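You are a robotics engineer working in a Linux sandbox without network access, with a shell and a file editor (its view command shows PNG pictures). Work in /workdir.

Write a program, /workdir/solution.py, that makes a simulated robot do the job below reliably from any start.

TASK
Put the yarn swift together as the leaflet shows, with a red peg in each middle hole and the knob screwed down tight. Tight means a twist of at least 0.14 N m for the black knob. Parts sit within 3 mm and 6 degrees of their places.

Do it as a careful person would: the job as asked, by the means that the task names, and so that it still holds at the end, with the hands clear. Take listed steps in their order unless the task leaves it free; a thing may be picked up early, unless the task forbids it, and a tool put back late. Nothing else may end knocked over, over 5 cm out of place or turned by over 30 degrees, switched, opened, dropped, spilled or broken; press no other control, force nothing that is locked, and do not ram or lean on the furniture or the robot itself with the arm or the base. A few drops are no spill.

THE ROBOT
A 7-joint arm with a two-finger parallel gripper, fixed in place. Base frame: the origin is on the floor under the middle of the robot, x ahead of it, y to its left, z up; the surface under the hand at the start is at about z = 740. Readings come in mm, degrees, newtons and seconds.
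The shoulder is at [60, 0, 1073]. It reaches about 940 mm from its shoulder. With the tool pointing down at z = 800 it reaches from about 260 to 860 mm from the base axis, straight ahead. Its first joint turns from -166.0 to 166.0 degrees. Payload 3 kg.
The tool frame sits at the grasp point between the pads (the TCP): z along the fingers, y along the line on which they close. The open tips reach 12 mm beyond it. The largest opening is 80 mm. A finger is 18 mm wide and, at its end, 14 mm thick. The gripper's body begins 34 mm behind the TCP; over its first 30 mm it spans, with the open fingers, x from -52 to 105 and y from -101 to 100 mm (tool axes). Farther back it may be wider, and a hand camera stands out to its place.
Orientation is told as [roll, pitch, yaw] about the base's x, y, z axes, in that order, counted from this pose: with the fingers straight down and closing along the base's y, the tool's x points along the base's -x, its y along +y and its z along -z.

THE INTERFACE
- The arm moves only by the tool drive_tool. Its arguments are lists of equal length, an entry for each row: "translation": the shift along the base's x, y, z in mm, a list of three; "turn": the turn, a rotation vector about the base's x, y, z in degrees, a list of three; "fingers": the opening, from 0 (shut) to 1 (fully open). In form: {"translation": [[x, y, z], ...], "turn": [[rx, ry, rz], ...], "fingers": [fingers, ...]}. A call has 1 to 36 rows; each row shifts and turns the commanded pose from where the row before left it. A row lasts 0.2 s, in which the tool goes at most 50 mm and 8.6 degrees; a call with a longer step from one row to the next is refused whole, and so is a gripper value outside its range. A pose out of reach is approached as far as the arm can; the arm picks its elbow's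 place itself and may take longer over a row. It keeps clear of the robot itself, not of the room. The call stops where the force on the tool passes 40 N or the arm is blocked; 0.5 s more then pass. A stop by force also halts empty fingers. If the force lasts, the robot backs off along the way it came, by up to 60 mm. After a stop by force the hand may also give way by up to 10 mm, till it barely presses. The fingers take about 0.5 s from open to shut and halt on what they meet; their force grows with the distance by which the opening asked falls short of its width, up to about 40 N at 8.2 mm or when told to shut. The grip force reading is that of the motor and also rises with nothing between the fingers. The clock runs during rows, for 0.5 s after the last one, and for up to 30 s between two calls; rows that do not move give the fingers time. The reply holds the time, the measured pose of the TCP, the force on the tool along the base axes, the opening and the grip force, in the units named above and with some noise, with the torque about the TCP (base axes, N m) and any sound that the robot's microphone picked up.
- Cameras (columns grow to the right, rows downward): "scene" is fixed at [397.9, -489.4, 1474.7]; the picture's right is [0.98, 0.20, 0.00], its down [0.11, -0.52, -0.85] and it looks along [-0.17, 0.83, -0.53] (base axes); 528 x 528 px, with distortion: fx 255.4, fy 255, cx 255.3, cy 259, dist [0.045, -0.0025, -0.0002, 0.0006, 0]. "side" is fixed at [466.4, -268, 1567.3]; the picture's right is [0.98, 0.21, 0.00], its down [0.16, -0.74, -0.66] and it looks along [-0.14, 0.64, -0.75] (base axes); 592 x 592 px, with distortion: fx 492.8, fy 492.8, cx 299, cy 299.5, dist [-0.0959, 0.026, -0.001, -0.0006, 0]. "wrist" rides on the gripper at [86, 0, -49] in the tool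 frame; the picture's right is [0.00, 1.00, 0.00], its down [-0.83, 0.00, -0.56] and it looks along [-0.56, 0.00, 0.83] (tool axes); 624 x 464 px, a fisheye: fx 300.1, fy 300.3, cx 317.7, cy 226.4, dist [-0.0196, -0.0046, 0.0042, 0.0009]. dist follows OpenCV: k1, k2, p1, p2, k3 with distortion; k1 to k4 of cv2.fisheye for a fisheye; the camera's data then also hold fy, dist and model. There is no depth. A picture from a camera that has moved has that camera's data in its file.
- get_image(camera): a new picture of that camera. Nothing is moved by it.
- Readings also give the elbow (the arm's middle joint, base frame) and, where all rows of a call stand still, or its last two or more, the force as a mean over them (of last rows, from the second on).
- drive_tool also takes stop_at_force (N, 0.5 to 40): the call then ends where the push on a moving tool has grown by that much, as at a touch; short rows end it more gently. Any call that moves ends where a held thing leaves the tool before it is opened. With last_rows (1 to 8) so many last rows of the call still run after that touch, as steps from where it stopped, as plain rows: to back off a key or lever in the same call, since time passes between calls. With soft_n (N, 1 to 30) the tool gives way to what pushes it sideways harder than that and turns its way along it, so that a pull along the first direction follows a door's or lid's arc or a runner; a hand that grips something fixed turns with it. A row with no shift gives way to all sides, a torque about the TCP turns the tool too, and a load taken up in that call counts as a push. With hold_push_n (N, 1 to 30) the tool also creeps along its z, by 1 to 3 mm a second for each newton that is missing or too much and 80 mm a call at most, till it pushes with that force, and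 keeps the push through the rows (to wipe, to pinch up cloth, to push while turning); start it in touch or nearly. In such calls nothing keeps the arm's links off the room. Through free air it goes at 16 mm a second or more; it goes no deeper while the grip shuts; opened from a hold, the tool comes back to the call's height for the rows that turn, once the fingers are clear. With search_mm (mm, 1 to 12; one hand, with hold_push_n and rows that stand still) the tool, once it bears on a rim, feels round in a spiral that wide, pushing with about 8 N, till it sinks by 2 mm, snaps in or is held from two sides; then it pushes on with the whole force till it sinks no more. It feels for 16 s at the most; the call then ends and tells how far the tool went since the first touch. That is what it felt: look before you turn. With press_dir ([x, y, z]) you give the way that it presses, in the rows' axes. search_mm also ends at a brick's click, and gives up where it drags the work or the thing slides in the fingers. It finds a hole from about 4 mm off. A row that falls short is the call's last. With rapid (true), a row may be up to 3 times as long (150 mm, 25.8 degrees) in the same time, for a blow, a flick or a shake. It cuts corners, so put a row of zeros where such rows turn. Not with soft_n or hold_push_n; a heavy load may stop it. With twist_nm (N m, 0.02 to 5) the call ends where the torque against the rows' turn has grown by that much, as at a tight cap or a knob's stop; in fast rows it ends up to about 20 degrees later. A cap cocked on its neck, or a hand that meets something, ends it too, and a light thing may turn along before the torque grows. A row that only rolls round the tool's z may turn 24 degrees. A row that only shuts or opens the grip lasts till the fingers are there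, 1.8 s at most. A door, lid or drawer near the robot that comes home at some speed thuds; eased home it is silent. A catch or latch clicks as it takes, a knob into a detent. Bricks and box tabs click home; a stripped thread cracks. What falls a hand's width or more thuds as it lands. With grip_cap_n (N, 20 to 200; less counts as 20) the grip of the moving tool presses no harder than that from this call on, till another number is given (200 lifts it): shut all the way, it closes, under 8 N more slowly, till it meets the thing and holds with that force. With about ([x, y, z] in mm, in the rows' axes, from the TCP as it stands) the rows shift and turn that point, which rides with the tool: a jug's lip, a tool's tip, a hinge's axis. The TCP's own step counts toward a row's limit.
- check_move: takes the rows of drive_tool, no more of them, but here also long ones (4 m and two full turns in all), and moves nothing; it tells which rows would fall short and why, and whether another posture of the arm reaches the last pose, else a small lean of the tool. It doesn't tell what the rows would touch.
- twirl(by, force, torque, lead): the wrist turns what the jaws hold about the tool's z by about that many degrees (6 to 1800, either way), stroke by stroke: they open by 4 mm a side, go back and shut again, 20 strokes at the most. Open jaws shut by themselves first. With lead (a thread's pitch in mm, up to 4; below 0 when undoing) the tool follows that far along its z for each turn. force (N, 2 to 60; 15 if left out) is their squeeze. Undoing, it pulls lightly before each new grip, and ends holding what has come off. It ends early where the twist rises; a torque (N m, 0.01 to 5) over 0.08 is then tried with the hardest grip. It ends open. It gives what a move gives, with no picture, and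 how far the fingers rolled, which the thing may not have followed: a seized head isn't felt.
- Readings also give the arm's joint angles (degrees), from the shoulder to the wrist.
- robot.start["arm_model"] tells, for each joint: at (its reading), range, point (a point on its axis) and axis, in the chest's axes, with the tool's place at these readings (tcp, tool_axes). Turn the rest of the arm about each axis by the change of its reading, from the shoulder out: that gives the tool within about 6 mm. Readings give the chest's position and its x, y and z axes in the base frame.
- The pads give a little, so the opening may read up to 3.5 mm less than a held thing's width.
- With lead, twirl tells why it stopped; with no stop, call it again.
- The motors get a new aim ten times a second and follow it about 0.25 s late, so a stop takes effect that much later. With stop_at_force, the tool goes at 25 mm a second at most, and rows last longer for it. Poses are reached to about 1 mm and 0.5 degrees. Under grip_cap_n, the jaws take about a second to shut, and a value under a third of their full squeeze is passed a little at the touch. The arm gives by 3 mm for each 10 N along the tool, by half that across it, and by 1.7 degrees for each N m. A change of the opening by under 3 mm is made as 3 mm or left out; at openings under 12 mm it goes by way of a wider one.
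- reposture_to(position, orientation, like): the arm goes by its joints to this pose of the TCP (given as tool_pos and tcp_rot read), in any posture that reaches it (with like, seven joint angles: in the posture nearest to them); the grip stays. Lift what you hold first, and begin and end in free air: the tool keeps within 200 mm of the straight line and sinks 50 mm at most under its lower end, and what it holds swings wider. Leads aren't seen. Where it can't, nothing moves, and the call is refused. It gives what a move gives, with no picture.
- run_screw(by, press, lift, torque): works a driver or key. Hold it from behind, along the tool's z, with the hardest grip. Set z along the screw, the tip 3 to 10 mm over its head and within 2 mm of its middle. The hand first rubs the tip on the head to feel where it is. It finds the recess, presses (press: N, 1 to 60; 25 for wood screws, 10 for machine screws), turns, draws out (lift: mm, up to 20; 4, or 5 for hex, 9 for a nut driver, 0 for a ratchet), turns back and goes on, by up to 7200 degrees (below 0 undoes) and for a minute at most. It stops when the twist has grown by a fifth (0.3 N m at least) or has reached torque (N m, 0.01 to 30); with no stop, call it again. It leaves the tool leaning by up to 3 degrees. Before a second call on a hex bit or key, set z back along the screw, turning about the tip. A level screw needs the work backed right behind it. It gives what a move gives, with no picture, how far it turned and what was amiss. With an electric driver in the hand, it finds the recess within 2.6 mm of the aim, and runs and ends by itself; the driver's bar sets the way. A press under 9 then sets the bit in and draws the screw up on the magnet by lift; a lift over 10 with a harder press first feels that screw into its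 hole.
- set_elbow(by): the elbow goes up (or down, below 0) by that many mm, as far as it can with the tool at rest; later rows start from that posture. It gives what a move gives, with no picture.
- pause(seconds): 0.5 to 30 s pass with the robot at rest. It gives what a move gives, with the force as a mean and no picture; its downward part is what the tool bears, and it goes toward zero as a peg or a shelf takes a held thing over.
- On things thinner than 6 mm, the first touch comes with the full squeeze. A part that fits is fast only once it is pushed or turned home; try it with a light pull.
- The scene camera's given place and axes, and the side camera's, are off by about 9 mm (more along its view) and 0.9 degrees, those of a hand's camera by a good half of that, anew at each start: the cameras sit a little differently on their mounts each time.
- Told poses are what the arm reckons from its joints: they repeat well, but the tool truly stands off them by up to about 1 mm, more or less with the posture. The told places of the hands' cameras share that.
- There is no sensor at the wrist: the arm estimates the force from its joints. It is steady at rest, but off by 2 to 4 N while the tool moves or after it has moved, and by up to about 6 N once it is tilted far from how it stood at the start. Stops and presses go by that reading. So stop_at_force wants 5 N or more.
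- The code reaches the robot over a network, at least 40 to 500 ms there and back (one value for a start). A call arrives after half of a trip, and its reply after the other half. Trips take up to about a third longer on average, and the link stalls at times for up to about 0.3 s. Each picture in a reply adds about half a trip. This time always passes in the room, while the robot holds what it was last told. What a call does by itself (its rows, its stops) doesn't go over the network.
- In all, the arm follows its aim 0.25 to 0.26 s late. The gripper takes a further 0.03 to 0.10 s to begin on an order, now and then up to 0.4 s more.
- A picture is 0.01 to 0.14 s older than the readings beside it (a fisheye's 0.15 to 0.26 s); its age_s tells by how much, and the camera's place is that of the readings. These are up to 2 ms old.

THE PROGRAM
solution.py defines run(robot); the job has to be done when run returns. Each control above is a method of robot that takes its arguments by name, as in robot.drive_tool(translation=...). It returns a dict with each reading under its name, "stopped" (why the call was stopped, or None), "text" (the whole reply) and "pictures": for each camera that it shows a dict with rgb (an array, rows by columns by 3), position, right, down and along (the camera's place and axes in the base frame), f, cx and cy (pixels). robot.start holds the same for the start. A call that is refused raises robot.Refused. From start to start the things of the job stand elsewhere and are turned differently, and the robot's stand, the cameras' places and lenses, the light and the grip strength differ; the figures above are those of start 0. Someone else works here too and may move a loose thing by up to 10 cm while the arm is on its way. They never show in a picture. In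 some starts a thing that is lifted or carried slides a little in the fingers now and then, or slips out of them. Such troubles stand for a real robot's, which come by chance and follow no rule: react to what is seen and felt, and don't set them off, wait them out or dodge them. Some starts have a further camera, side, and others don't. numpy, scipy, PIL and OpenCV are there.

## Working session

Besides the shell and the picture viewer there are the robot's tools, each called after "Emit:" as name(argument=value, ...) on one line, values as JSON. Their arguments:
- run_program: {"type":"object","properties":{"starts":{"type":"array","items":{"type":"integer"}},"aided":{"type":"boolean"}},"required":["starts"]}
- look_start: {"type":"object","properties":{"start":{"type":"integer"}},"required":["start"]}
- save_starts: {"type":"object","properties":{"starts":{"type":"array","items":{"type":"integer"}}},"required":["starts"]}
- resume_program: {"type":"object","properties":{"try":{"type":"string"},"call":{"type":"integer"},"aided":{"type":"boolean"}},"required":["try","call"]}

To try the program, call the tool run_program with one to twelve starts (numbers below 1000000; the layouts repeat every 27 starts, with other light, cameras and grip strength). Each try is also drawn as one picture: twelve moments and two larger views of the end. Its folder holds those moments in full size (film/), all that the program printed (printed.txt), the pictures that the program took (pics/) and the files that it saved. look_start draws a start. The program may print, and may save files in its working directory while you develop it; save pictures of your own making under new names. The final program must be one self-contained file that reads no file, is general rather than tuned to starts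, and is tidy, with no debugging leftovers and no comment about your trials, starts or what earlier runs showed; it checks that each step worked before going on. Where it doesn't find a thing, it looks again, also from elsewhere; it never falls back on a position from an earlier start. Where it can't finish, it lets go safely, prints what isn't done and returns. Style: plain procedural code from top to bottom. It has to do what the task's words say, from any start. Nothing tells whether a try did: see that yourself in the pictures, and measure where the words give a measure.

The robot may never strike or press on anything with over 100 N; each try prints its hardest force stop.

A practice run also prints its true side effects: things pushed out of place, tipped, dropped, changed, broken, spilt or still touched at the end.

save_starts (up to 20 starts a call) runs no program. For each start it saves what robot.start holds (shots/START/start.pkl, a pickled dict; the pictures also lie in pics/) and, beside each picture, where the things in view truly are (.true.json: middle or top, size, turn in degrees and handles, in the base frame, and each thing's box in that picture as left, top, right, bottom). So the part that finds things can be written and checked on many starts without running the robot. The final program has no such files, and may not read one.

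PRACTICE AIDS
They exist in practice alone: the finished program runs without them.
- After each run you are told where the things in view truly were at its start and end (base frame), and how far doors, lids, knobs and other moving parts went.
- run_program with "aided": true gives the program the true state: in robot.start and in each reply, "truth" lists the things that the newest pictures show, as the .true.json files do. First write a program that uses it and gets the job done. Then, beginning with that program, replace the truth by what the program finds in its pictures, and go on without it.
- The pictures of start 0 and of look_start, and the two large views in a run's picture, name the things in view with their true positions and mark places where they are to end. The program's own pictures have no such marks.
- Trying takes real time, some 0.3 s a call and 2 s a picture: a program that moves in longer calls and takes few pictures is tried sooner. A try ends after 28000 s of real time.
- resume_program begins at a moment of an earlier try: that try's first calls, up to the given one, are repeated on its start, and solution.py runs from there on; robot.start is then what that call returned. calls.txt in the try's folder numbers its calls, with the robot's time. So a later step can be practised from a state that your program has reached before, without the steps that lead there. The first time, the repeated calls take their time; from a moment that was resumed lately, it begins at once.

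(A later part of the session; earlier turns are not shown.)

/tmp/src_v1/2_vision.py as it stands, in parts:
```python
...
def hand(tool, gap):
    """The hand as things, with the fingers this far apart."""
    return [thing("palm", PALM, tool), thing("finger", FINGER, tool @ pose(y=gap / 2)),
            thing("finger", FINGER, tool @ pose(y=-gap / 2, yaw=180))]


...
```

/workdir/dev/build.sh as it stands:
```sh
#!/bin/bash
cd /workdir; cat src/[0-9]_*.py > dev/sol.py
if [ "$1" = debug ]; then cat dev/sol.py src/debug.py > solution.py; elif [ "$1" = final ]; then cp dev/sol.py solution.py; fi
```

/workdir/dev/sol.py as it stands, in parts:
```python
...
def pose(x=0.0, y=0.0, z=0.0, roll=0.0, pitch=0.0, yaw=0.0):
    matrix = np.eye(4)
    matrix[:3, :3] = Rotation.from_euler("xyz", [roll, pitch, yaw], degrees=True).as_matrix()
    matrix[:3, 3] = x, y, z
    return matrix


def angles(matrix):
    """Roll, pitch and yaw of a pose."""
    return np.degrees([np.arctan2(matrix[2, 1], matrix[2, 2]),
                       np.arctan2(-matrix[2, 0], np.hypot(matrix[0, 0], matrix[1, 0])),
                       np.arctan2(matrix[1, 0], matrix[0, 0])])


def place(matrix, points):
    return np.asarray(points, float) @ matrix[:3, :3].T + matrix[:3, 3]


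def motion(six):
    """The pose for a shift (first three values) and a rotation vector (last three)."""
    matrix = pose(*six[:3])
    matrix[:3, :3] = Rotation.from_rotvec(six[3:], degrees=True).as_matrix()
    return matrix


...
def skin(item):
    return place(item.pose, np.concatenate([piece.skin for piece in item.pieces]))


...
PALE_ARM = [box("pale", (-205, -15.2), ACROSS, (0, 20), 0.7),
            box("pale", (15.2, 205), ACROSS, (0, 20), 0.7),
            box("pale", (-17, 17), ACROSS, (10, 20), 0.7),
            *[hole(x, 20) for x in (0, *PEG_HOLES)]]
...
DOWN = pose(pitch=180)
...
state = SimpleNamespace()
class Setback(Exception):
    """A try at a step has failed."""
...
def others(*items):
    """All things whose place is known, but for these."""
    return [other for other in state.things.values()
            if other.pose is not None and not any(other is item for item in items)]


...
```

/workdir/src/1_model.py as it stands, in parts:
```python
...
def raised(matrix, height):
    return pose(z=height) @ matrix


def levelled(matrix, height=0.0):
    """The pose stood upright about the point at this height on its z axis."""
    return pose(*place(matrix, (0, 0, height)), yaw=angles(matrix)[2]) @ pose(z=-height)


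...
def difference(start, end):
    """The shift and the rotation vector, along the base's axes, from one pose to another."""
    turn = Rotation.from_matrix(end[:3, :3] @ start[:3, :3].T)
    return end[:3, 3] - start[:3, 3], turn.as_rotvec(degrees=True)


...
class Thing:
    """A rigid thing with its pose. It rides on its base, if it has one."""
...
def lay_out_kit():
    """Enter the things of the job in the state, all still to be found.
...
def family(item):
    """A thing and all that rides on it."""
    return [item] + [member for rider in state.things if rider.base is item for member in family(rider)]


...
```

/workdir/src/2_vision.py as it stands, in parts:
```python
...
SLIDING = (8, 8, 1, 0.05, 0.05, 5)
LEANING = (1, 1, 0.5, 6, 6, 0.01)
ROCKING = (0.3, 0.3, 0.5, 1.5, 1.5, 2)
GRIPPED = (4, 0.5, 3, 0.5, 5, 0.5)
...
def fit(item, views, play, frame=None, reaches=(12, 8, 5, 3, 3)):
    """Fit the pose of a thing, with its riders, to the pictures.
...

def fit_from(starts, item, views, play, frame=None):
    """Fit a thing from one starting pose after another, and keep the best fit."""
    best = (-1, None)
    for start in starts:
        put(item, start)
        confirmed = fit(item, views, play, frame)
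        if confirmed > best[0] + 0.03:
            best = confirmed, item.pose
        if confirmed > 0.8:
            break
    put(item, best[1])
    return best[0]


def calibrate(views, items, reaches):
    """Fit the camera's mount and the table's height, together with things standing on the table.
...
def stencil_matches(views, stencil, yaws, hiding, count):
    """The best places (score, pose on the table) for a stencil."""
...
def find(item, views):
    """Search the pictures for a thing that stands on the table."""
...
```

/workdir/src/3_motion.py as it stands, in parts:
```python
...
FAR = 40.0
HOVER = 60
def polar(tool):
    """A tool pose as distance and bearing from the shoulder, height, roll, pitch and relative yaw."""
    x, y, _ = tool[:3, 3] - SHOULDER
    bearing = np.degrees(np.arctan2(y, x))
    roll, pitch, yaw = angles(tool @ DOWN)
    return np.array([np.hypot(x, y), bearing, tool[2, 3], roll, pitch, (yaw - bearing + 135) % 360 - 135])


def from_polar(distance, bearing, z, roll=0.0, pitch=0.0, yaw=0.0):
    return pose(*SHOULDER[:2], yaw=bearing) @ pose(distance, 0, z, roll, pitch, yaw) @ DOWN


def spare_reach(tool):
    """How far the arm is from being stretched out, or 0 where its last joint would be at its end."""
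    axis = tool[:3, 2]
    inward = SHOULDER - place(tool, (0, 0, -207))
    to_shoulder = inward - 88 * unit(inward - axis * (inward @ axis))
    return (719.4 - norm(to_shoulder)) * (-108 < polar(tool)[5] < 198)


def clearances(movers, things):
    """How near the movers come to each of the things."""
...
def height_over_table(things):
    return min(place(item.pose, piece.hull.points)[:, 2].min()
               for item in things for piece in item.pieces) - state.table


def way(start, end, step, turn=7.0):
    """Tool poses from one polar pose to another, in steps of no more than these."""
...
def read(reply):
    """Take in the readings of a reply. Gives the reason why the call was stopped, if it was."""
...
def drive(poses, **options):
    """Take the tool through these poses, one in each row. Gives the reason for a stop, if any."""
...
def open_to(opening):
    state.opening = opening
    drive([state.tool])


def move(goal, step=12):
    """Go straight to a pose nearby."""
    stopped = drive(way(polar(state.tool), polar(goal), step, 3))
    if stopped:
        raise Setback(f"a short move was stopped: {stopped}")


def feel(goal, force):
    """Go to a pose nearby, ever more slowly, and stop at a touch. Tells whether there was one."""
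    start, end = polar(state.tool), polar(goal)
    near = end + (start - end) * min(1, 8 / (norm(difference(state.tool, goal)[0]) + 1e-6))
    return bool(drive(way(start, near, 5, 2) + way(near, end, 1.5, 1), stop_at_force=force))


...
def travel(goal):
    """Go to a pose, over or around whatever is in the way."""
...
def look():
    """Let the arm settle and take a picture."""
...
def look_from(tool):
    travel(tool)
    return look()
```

```bash
cd /workdir && python3 - <<'EOF'
p='src/3_motion.py'; s=open(p).read()
s=s.replace('''    """How far the arm is from being stretched out, or 0 where its last joint would be at its end."""''','''    """How far the arm is from being stretched out."""''')
s=s.replace('''    return (719.4 - norm(to_shoulder)) * (-108 < polar(tool)[5] < 198)''','''    return 719.4 - norm(to_shoulder)''')
open(p,'w').write(s)
p='src/2_vision.py'; s=open(p).read()
s=s.replace('''def fit_from(starts, item, views, play, frame=None):
    """Fit a thing from one starting pose after another, and keep the best fit."""''','''def fit_from(starts, item, views, *how):
    """Fit a thing from one starting pose after another, and keep the best fit."""''').replace('confirmed = fit(item, views, play, frame)\n        if confirmed > best','confirmed = fit(item, views, *how)\n        if confirmed > best')
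open(p,'w').write(s)
EOF
cat > src/4_finding.py <<'EOF'


# ---------------------------------------------------------------- finding and checking things


def overview(bearing, distance=470):
    return look_from(from_polar(distance, np.clip(bearing, -70, 130), state.table + 410))


def survey():
    """Find the large parts, calibrate the camera on them, and find everything else."""
    large, views = [state.foot, state.dark, state.pale], []
    state.mount, state.table = state.told_mount, 740.0

    def spot(item):
        score, at = stencil_matches(views, item.stencil, item.yaws, [], 1)[0]
        put(item, at)
        item.known = score > 0.5
        return item.known

    for bearing in (polar(state.tool)[1], 45, 0, 90, -45):
        views.append(overview(bearing))
        if spot(state.foot):
            break
    middle, side = polar(state.foot.pose)[1], np.sign(polar(state.tool)[1] - polar(state.foot.pose)[1])
    views = [overview(middle + side * offset) for offset in (32, 0, -32)]
    for offset in (-64, 64):
        if not all([spot(item) for item in large]):
            views.append(overview(middle + side * offset))
    if not all([spot(item) for item in large]):
        raise Setback("the foot and the two arms are not all in sight")
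    calibrate(views, large, (14, 10, 7, 5, 4))
    for item in (state.leaflet, state.block):
        find(item, views)

    distance, bearing = polar(state.pale.pose)[:2]
    near = [look_from(from_polar(min(distance, 680), bearing, state.table + 160, 0, pitch, yaw))
            for pitch, yaw in ((0, -90), (25, 90))]
    if calibrate(views + near, large, (14, 10, 7, 5, 4, 3, 3)) < 0.8:
        raise Setback("the pictures do not agree with one another")
    take_stock(views)
    state.ground = ConvexHull(np.concatenate([skin(item)[:, :2] for item in others()]))


def confirm(item, views):
    """Fit a thing that stands on the table anew. Tells whether it is still about where it was."""
    spins = (0, 10, -10, 25, -25, 45, -45, 65, -65, 90) if state.dark in family(item)[1:] else [0]
    return fit_from([item.pose @ pose(yaw=spin) for spin in spins], item, views, SLIDING) > 0.5


def take_stock(views):
    """Check where all things stand. Search for those that have moved, with more pictures if need be."""
    loose = [item for item in state.things if not item.base and item is not state.held]
    for item in loose:
        item.known = item.known and confirm(item, views)
    middle = polar(state.foot.pose)[1]
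    for offset, distance in ((-20, 600), (20, 600), (55, 520), (-55, 520), (0, 400), (None, None)):
        for item in loose:
            if not item.known:
                find(item, views)
        missing = [item.name for item in loose if not item.known]
        if not missing:
            return
        if distance:
            views = views + [overview(middle + offset, distance)]
    raise Setback("not in sight: " + ", ".join(missing))


def sight(item, view):
    """Fit a thing, and what it stands on, to a close picture."""
    root = item
    while root.base:
        root = root.base
    if not confirm(root, [view]):
        root.known = False
        raise Setback(f"the {root.name} is no longer where it was")
    if item is not root and fit(item, [view], LEANING if item in state.pegs else ROCKING) < 0.5:
        raise Setback(f"the {item.name} is not as it was")


def check_hold(view):
    """See how the held thing lies in the fingers."""
    item = state.held
    slides = [motion([x, 0, z, 0, pitch, 0])
              for x, z, pitch in ((0, 0, 0), (0, 7, 0), (7, 0, 0), (-7, 0, 0), (0, 0, 12), (0, 0, -12))]
    starts = [state.tool @ slide @ inv(state.tool) @ item.pose for slide in slides]
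    if fit_from(starts, item, [view], GRIPPED, state.tool, (28, 16, 9, 5, 3, 3)) < 0.5:
        raise Setback(f"the {item.name} cannot be made out in the fingers")
EOF
cat > src/5_handling.py <<'EOF'


# ---------------------------------------------------------------- taking and placing

PITCHES = (0, 10, -10, 20, -20, 30, -30, 42)
ROOM = 20


def stance(item, at, grip, around, turns):
    """The best way to hold a thing at a pose with a grip: its cost and the thing's turn.

    turns gives the turns that are allowed, each with a cost of its own.
    """
    best = (np.inf, None)
    for turn, cost in turns.items():
        turned = at @ pose(yaw=turn)
        tool = turned @ grip
        spare, yaw = min(spare_reach(tool), spare_reach(raised(tool, HOVER))), polar(tool)[5]
        if spare > 8 and -105 < yaw < 195:
            movers = hand(tool, item.width + ROOM)
            gaps = np.r_[clearances(movers, [Thing(item.name, item.pieces, turned), *around]),
                         2 * height_over_table(movers)]
            cost += 80 / spare + abs(yaw - 30) / 150 + np.sum(30 / np.maximum(gaps, 1) - 30 / FAR)
            if gaps.min() > 1.5 and cost < best[0]:
                best = cost, turn
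    return best


def plan_grip(item, goal, turns, pitches=PITCHES, around=None):
    """The best grip to take a thing and bring it to a goal: cost, grip (x, z, pitch) and turn."""
    around, best = others(item) if around is None else around, (np.inf, None, None)
    for pitch, (rank, (x, z)) in itertools.product(pitches, enumerate(item.grips)):
        cost = 3 * rank + (8 + abs(pitch) / 2 if pitch else 0)
        if cost < best[0]:
            grip = pose(x, 0, z, pitch=pitch) @ DOWN
            taking, turn = stance(item, levelled(item.pose, z), grip, around, dict.fromkeys(item.turns, 0))
            if cost + taking < best[0]:
                cost += taking + stance(item, goal, grip, around, turns)[0]
                best = min(best, (cost, (x, z, pitch), turn), key=lambda plan: plan[0])
    return best


def pick(item, goal, turns, pitches=PITCHES):
    """Take a thing up, with a grip that suits its goal."""
    if state.held is item:
        return
    if state.held:
        set_down(state.held.origin)
    _, grip, turn = plan_grip(item, goal, turns, pitches)
    if grip is None:
        raise Setback(f"there is no way to take the {item.name}")
    put(item, item.pose @ pose(yaw=turn))
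    x, z, pitch = grip

    def grasp():
        return levelled(item.pose, z) @ pose(x, 0, z, pitch=pitch) @ DOWN

    state.opening = item.width + ROOM
    travel(raised(grasp(), HOVER))
    sight(item, look())
    move(raised(grasp(), 40))
    if feel(grasp(), 9):
        raise Setback(f"the hand met something over the {item.name}")
    sight(item, look())
    if norm(difference(state.tool, grasp())[0]) > 6:
        raise Setback(f"the {item.name} is not between the fingers")
    move(grasp())
    open_to(0)
    if abs(state.gap - item.width) > 4:
        open_to(item.width + ROOM)
        raise Setback(f"the fingers did not close on the {item.name}")
    state.held, item.origin, item.base, item.known = item, item.pose, None, True
    local = inv(state.tool @ DOWN) @ item.pose
    put(item, state.tool @ DOWN @ pose(local[0, 3], 0, local[2, 3], pitch=angles(local)[1]))
    move(raised(state.tool, 30), 6)
    check_hold(look())


def holding_at(at):
    """The tool pose that brings the held thing to this pose."""
    return at @ inv(state.held.pose) @ state.tool


def best_turn(at, turns):
    """The turn in which the held thing is best put at a pose."""
    turn = stance(state.held, at, inv(state.held.pose) @ state.tool, others(), turns)[1]
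    if turn is None:
        raise Setback(f"there is no room to place the {state.held.name}")
    return turn


def let_go():
    """Open the fingers and lift the hand off."""
    item, state.held = state.held, None
    open_to(item.width + ROOM)
    move(raised(state.tool, HOVER))


def set_down(at):
    """Put the held thing on the table."""
    item = state.held
    at = pose(*at[:2, 3], state.table, yaw=angles(at)[2])
    at = at @ pose(yaw=best_turn(at, dict.fromkeys(item.turns, 0)))
    travel(holding_at(raised(at, 25)))
    check_hold(look())
    feel(holding_at(raised(at, -4)), 7)
    let_go()
    put(item, pose(*item.pose[:2, 3], state.table, yaw=angles(item.pose)[2]))
    sight(item, look())


def shift(item, x, y):
    """Move a thing to another place on the table."""
    at = pose(x, y, state.table, yaw=angles(item.pose)[2])
    pick(item, at, dict.fromkeys(item.turns, 0))
    set_down(at)


def line_up(base, mouth, turn):
    """Bring the held thing by eye to just over the mouth of its seat. Gives its pose in the mouth."""
    def target():
        return pose(*place(base.pose, mouth), yaw=angles(base.pose)[2] + turn)

    travel(holding_at(raised(target(), 25)))
    for _ in range(6):
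        view = look()
        check_hold(view)
        sight(base, view)
        off, askew = difference(state.held.pose, raised(target(), 5))
        if norm(off[:2]) < 0.45 and abs(off[2]) < 3 and norm(askew) < 0.8:
            break
        move(holding_at(raised(target(), 5)))
    return target()


def insert(item, base, mouth, turns, depth, force, slack, pitches=PITCHES):
    """Take a thing and lower it into its seat, which lies depth under a mouth on the base.

    It goes down until it meets this force, or to slack under its seat.
    """
    def seat():
        return raised(levelled(base.pose @ pose(*mouth)), -depth)

    pick(item, seat(), turns, pitches)
    turn = best_turn(seat(), turns)
    for _ in range(3):
        entry = line_up(base, mouth, turn)
        feel(holding_at(raised(entry, -depth - slack)), force)
        if item.pose[2, 3] < entry[2, 3] - depth + 2.5:
            return base.pose @ pose(*mouth) @ pose(z=-depth, yaw=turn)
        move(holding_at(raised(entry, 15)))
    raise Setback(f"the {item.name} does not go into its seat")


def leave_seated(item, base, seat):
    """Let go of a thing and see that it sits in its seat."""
    offset = inv(base.pose) @ seat
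    let_go()
    view = look()
    put(item, seat)
    item.base = base
    sight(base, view)
    seat = base.pose @ offset
    confirmed = fit(item, [view], (0.5, 0.5, 5, 3, 3, 2))
    off, askew = difference(seat, item.pose)
    if confirmed < 0.5 or norm(off) > 2.5 or norm(askew) > 5.5:
        item.base, item.known = None, confirmed >= 0.5
        raise Setback(f"the {item.name} does not sit right")
    put(item, seat @ pose(yaw=askew[2]))
EOF
cat > src/6_room.py <<'EOF'


# ---------------------------------------------------------------- making room

CROSS_YAWS = np.arange(0, 180, 5)


def want(gap, ample, scant):
    """A cost that is nothing where a gap is ample, and 10 where it is scant."""
    return 10 * (np.maximum(ample - gap, 0) / (ample - scant)) ** 2


def gaps_to(things, spots, above=-5):
    """How far spots on the table are from the parts of things that stand higher than this."""
    points = np.concatenate([skin(item) for item in things])
    return cKDTree(points[points[:, 2] > state.table + above, :2]).query(spots)[0]


def spots_around(item, margin):
    """Spots near a thing that lie by a margin inside the area known to be table."""
    spots = item.pose[:2, 3] + np.mgrid[-360:361:15, -360:361:15].reshape(2, -1).T
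    return spots[(spots @ state.ground.equations[:, :2].T + state.ground.equations[:, 2]).max(1) < -margin]


def bar_gaps(points, site):
    """For each yaw of an arm on a spindle at this site: how near it comes to these points."""
    x, y = (np.reshape(points, (-1, 3))[:, :2] - site).T
    cos, sin = np.cos(np.radians(CROSS_YAWS))[:, None], np.sin(np.radians(CROSS_YAWS))[:, None]
    return np.maximum(abs(x * cos + y * sin) - 205, abs(y * cos - x * sin) - 15).min(1, initial=500)


def cross_costs(site):
    """For each yaw of the dark arm: how awkward the cross would stand at this site."""
    paper = skin(state.leaflet)
    paper = paper[abs(paper[:, 2] - state.table - 55) < 12]
    pegs = [peg.pose[:3, 3] for peg in state.pegs if peg.base is state.block]
    holes = site - SHOULDER[:2] + np.multiply.outer(MIDDLE_HOLES, np.c_[np.cos(np.radians(CROSS_YAWS)),
                                                                        np.sin(np.radians(CROSS_YAWS))])
    either = (want(bar_gaps(paper, site), 30, 12) + want(bar_gaps(pegs, site), 75, 40)
              + want(807 - norm(holes, axis=2).max(0), 45, 22))
    if not state.knob.base:
        either += np.minimum(want(bar_gaps(state.knob.pose[:3, 3], site), 115, 20), 3)
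    costs = either + np.roll(either, len(either) // 2)
    if not state.pale.base:
        costs += want(bar_gaps(skin(state.pale)[::7], site), 35, 15)
        costs += want(bar_gaps(state.pale.pose[:3, 3], site), 130, 112)
    return costs


def make_room():
    """Choose how the cross is to lie, and move the foot if it has no room where it stands."""
    foot = state.foot
    here = foot.pose[:2, 3]
    best = (cross_costs(here).min(), here)
    spots = spots_around(foot, 45)
    small = [item for item in (state.collar, state.knob) if not item.base and item is not state.held]
    costs = (10 + norm(spots - here, axis=1) / 25 + want(gaps_to(others(foot), spots) - 70, 28, 16)
             + sum(want(gaps_to([item], spots) - 70, 40, 20) for item in small))
    for cost, spot in zip(costs, spots):
        if cost < best[0]:
            best = min(best, (cost + cross_costs(spot).min(), spot), key=lambda site: site[0])
    if best[1] is not here:
        shift(foot, *best[1])
    state.cross_yaw = CROSS_YAWS[cross_costs(foot.pose[:2, 3]).argmin()]


def bring_out_knob(coming):
    """Move the knob if it could not be taken from straight above once these things are in place."""
    knob, around = state.knob, others(state.knob) + coming
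    x, z = knob.grips[0]
    turns = dict.fromkeys(knob.turns, 0)
    if state.held is knob or stance(knob, knob.pose, pose(x, 0, z) @ DOWN, around, turns)[0] < 13:
        return
    spots = spots_around(knob, 5)
    costs = (norm(spots - knob.pose[:2, 3], axis=1) / 60 + want(gaps_to(around, spots), 60, 40)
             + want(gaps_to(around, spots, 40), 135, 80) + want(800 - norm(spots - SHOULDER[:2], axis=1), 90, 30))
    shift(knob, *spots[costs.argmin()])
EOF
cat > src/7_job.py <<'EOF'


# ---------------------------------------------------------------- the job

SPINDLE_TIP = (0, 0, 81)
KNOB_SEAT = 70
TIGHT = 0.25


def slide_on(item, height, turns):
    """Put a part over the spindle and down to this height on the foot."""
    seat = insert(item, state.foot, SPINDLE_TIP, dict.fromkeys(turns, 0), SPINDLE_TIP[2] - height, 12, 1.5)
    leave_seated(item, state.foot, seat)


def start_knob():
    """Set the knob on the end of the thread."""
    knob = state.knob
    bring_out_knob([])
    seat = insert(knob, state.foot, SPINDLE_TIP, dict.fromkeys(knob.turns, 0), 3.5, 6, 2, pitches=[0])
    state.held, knob.base = None, state.foot
    put(knob, seat)


def tighten_knob():
    """Screw the knob down until it takes the twist and stands on the spindle's shoulder."""
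    knob, foot = state.knob, state.foot
    for _ in range(7):
        state.opening = knob.width + 10
        stopped = read(state.robot.twirl(by=720, force=20, torque=TIGHT, lead=1.25))
        open_to(knob.width + ROOM)
        put(knob, foot.pose @ pose(z=np.clip(state.tool[2, 3] - foot.pose[2, 3] - knob.grips[0][1], KNOB_SEAT, 78)))
        view = look()
        sight(foot, view)
        confirmed = fit(knob, [view], (0.5, 0.5, 5, 1, 1, 0.01))
        height = knob.pose[2, 3] - foot.pose[2, 3]
        if stopped and "twist" in stopped and confirmed > 0.5 and height < KNOB_SEAT + 1.5:
            state.tight = True
            move(raised(state.tool, HOVER))
            return
        move(pose(*foot.pose[:2, 3], knob.pose[2, 3] + knob.grips[0][1], yaw=angles(state.tool @ DOWN)[2]) @ DOWN)
    raise Setback("the knob does not get tight")


def empty_holes():
    """The middle holes without a peg, as arm and place along it."""
    return [(arm, x) for arm in (state.dark, state.pale) for x in MIDDLE_HOLES
            if not any(peg.base is arm and x * place(inv(arm.pose), peg.pose[:3, 3])[0] > 0 for peg in state.pegs)]


def set_peg():
    """Bring a peg to a middle hole: near pegs first, to the holes that are far from the block."""
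    # With the fingers closing along the arm, the cross turns to take up what error is left.
    turns = {turn: 4 * abs(np.cos(np.radians(turn))) for turn in range(0, 360, 15)}
    holes = sorted(empty_holes(), key=lambda spot: -norm(place(spot[0].pose, (spot[1], 0, 0)) - state.block.pose[:3, 3]))
    pegs = sorted((peg for peg in state.pegs if peg.base not in (state.dark, state.pale)),
                  key=lambda peg: (peg is not state.held, norm(peg.pose[:3, 3] - state.foot.pose[:3, 3])))
    for peg, (arm, x) in itertools.product(pegs, holes):
        if peg is state.held or plan_grip(peg, levelled(arm.pose @ pose(x, 0, 5)), turns)[1]:
            seat = insert(peg, arm, (x, 0, 20), turns, 15, 6, 4)
            move(holding_at(seat))
            leave_seated(peg, arm, seat)
            return
    raise Setback("no peg can be brought to a hole")


def inspect():
    """Look at the finished swift from above."""
    distance, bearing = polar(state.foot.pose)[:2]
    views = [overview(bearing + offset, distance - 120) for offset in (-8, 8)]
    if not confirm(state.foot, views):
        raise Setback("the swift is not as it was left")
    for peg in state.pegs:
        if fit(peg, views, LEANING) < 0.4:
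            peg.base, peg.known = None, False
            raise Setback(f"the {peg.name} has left its hole")


def assemble():
    """Do the steps of the leaflet that are still to be done."""
    foot, dark = state.foot, state.dark
    if not state.collar.base:
        make_room()
        slide_on(state.collar, 34, state.collar.turns)
    if not dark.base:
        make_room()
        bring_out_knob([Thing("arm", PALE_ARM, pose(*foot.pose[:2, 3], state.table + 48, yaw=state.cross_yaw + yaw))
                        for yaw in (0, 90)])
        slide_on(dark, 48, state.cross_yaw - angles(foot.pose)[2] + np.array([0, 180]))
    if not state.pale.base:
        slide_on(state.pale, 48, angles(inv(foot.pose) @ dark.pose)[2] + np.array([90, 270]))
    if not state.knob.base:
        start_knob()
    if not state.tight:
        tighten_knob()
    while empty_holes():
        set_peg()
    inspect()


def regroup():
    """Lift the hand and see how things stand now."""
    if state.ground is None:
        survey()
    else:
        middle = polar(state.foot.pose)[1]
        take_stock([overview(middle + offset) for offset in (-30, 0, 30)])


def give_up():
    """Put down what the hand holds, lift it clear, and tell what is not done."""
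    try:
        if state.held:
            set_down(state.held.origin)
        drive(way(polar(state.tool), polar(raised(state.tool, 80)), 12))
    except (Setback, state.robot.Refused) as trouble:
        print(f"Setback: {trouble}")
    left = [f"the {item.name} is not on" for item in (state.collar, state.dark, state.pale, state.knob)
            if not item.base]
    left += ["the knob is not tight"] * (not state.tight)
    left += [f"{len(empty_holes())} middle holes have no peg"] * bool(empty_holes())
    print("Not done: " + ("; ".join(left) or "the last check failed"))


def run(robot):
    vars(state).update(robot=robot, held=None, opening=80, mount=None, told_mount=None, table=740.0,
                       ground=None, tight=False)
    lay_out_kit()
    read(robot.pause(seconds=0.5))
    for _ in range(12):
        try:
            regroup()
            assemble()
            print("The yarn swift is put together.")
            return
        except (Setback, robot.Refused) as trouble:
            print(f"Setback: {trouble}")
    give_up()
EOF
cat > src/debug.py <<'EOF'


# ================================================================ DEBUG (not part of the final program)
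import time as _time, traceback as _tb, pickle as _pk
np.set_printoptions(precision=2, suppress=True, linewidth=200)
_D = SimpleNamespace(log=None, n=0, pic=0, truth={}, clock=0, depth=0, snaps=[])
_NM = {'foot': 'swift foot', 'dark arm': 'dark lower arm', 'pale arm': 'pale upper arm', 'collar': 'brass collar', 'knob': 'black knob', 'peg block': 'peg block'}
_MID = {'foot': 41, 'dark arm': 10, 'pale arm': 10, 'collar': 7, 'knob': 15, 'peg block': 9}
def _log(*a):
    _D.log.write(f"[{_D.n} p{_D.pic} {_D.clock:.0f}s] " + " ".join(str(x) for x in a) + "\n"); _D.log.flush()
def _six(m): return np.r_[m[:3, 3], angles(m)].round(2)
def _err(item):
    name = 'red peg' if item.name.startswith('peg ') and item.name != 'peg block' else _NM.get(item.name)
    mid = place(item.pose, (0, 0, _MID.get(item.name, 54)))
    ts = [t for t in _D.truth or [] if t['name'] == name]
    if not ts: return ''
    t = min(ts, key=lambda t: norm(mid - t['centre']))
    return f"err {(mid - t['centre']).round(1)} tilt {t['tilt']}"
class _Robot:
    def __init__(s, r): s.r = r; s.Refused = r.Refused; s.start = r.start
    def __getattr__(s, k):
        def call(**kw):
            rep = getattr(s.r, k)(**kw); _D.n += 1
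            if 'clock' in rep: _D.clock = rep['clock']
            if k == 'get_image':
                _D.pic += 1; _D.truth = rep.get('truth')
                _D.snaps.append((_D.n, _D.pic, _snap()))
            elif k != 'pause':
                odd = {a: b for a, b in rep.items() if a not in ('clock', 'tool_pos', 'tcp_rot', 'wrist_force', 'wrist_torque', 'finger_gap', 'finger_force', 'joint angles', 'elbow', "joints allow a turn about the tool's z of", 'mean force', 'text', 'pictures', 'truth', 'chest position', 'chest axes') and b is not None}
                _log('  >', k[:5], len(kw.get('fingers', [])), kw.get('stop_at_force', ''), rep['tool_pos'], rep['tcp_rot'], 'F', rep['wrist_force'], 'gap', rep['finger_gap'], odd or '')
            return rep
        return call
def _snap():
    d = {k: v for k, v in vars(state).items() if k in ('opening', 'mount', 'told_mount', 'table', 'tight', 'tool', 'gap', 'cross_yaw')}
    d['ground'] = None if state.ground is None else state.ground.points[state.ground.vertices]
    d['held'] = state.held and state.held.name
    d['things'] = [(t.name, t.pose, t.base and t.base.name, t.known, getattr(t, 'origin', None)) for t in state.things]
    return d
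def _restore(d):
    by = {t.name: t for t in state.things}
    for name, at, base, known, origin in d['things']:
        vars(by[name]).update(pose=at, base=by.get(base), known=known, origin=origin)
    vars(state).update({k: v for k, v in d.items() if k not in ('things', 'held', 'ground')})
    state.held = by.get(d['held']); state.ground = None if d['ground'] is None else ConvexHull(d['ground'])
def _wrap(name, after=None, before=None):
    f = globals()[name]
    def g(*a, **k):
        if before: before(*a, **k)
        t = _time.process_time(); r = f(*a, **k)
        if after: after(r, _time.process_time() - t, *a, **k)
        return r
    globals()[name] = g
_wrap('fit', lambda r, t, item, views, play, *a, **k: _log('   fit', item.name, len(views), 'held' if item is state.held else '', f"q {r:.2f}", _six(inv(state.tool @ DOWN) @ item.pose) if item is state.held else _six(item.pose), _err(item) if len(views) == 1 else ''))
_wrap('calibrate', lambda r, t, *a: _log('calibrate', f"{r:.2f} table {state.table:.2f}", np.r_[difference(state.told_mount, state.mount)].round(2)))
_wrap('stencil_matches', lambda r, t, views, stencil, *a: _log('   stencil', stencil[0], [(round(float(s), 2), _six(p)[[0, 1, 5]].tolist()) for s, p in r]))
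_wrap('plan_grip', lambda r, t, item, *a, **k: _log('plan_grip', item.name, r, f"{t:.1f}s"))
_wrap('route', lambda r, t, goal: _log('  route', [c[[0, 1, 2, 4, 5]].round().astype(int).tolist() for c in r], f"{t:.1f}s"))
_wrap('best_turn', lambda r, t, *a: _log('best_turn', r))
_wrap('line_up', lambda r, t, *a: _log('lined up', *difference(state.held.pose, r)))
_wrap('make_room', lambda r, t, *a: _log('cross yaw', state.cross_yaw, cross_costs(state.foot.pose[:2, 3]).min().round(1)))
for _n in ('pick', 'insert', 'leave_seated', 'shift'):
    _wrap(_n, before=lambda item, *a, _n=_n, **k: _log('==', _n, item.name, a if _n == 'shift' else ''))
for _n in ('regroup', 'tighten_knob', 'inspect', 'set_down'):
    _wrap(_n, before=lambda *a, _n=_n, **k: _log('==', _n))
_print = print
def print(*a):
    _log('!!', *a); _print(f"[{_D.n} p{_D.pic}]", *a)
_run = run
def run(robot):
    _D.log = open('log.txt', 'w')
    try:
        _run(_Robot(robot))
    except Exception:
        print(_tb.format_exc()[-1500:])
    finally:
        _pk.dump(_D.snaps, open('snaps.pkl', 'wb'))
        _print(f"calls {_D.n} pics {_D.pic} clock {_D.clock:.0f} cpu {_time.process_time():.0f}")
EOF
dev/build.sh debug && python3 -c "import solution" && python3 -m pyflakes dev/sol.py 2>&1 | head
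```

```text
python3.13: No module named pyflakes
```

Emit:
run_program(starts=[0], aided=true)

```text
start 0: the program ran to its end; ended at 709 s after 338 calls; force stops 0; side effects: swift peg is still touched; picture: runs/013_start0/film.png
truly, at the start (base frame, mm): swift foot middle [425.0, 527.0, 781.0], turned -67.0 degrees; brass collar middle [296.0, 423.0, 747.0], turned 20.0 degrees; dark lower arm middle [58.0, 621.0, 750.0], turned -28.0 degrees; pale upper arm middle [465.0, 198.0, 750.0], turned -38.0 degrees; red peg middle [563.0, 327.0, 799.0], turned -7.0 degrees; red peg middle [613.0, 321.0, 799.0], turned -7.0 degrees; red peg middle [662.0, 316.0, 799.0], turned -7.0 degrees; red peg middle [712.0, 310.0, 799.0], turned -7.0 degrees; black knob middle [286.0, 597.0, 755.0], turned -119.0 degrees; peg block middle [638.0, 319.0, 749.0], turned -7.0 degrees
truly, at the end (base frame, mm): swift foot middle [425.0, 527.0, 781.0], turned -67.0 degrees; brass collar middle [425.0, 527.0, 781.0], turned 59.0 degrees; dark lower arm middle [425.0, 526.0, 798.0], turned 4.0 degrees; pale upper arm middle [425.0, 526.0, 798.0], turned -85.0 degrees; red peg middle [98.0, 468.0, 1125.0], turned -68.0 degrees; red peg middle [613.0, 321.0, 799.0], turned -7.0 degrees; red peg middle [662.0, 316.0, 799.0], turned -7.0 degrees; red peg middle [712.0, 310.0, 799.0], turned -7.0 degrees; black knob middle [425.0, 527.0, 825.0], turned -136.0 degrees
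[239 p65] Setback: the peg 4 does not go into its seat
[248 p68] Setback: there is no room to place the peg 4
[257 p71] Setback: there is no room to place the peg 4
[266 p74] Setback: there is no room to place the peg 4
[275 p77] Setback: there is no room to place the peg 4
[284 p80] Setback: there is no room to place the peg 4
[293 p83] Setback: there is no room to place the peg 4
[302 p86] Setback: there is no room to place the peg 4
[311 p89] Setback: there is no room to place the peg 4
[320 p92] Setback: there is no room to place the peg 4
[329 p95] Setback: there is no room to place the peg 4
[338 p98] Setback: there is no room to place the peg 4
[338 p98] Setback: there is no room to place the peg 4
[338 p98] Not done: 4 middle holes have no peg
calls 338 pics 98 clock 708 cpu 36
```

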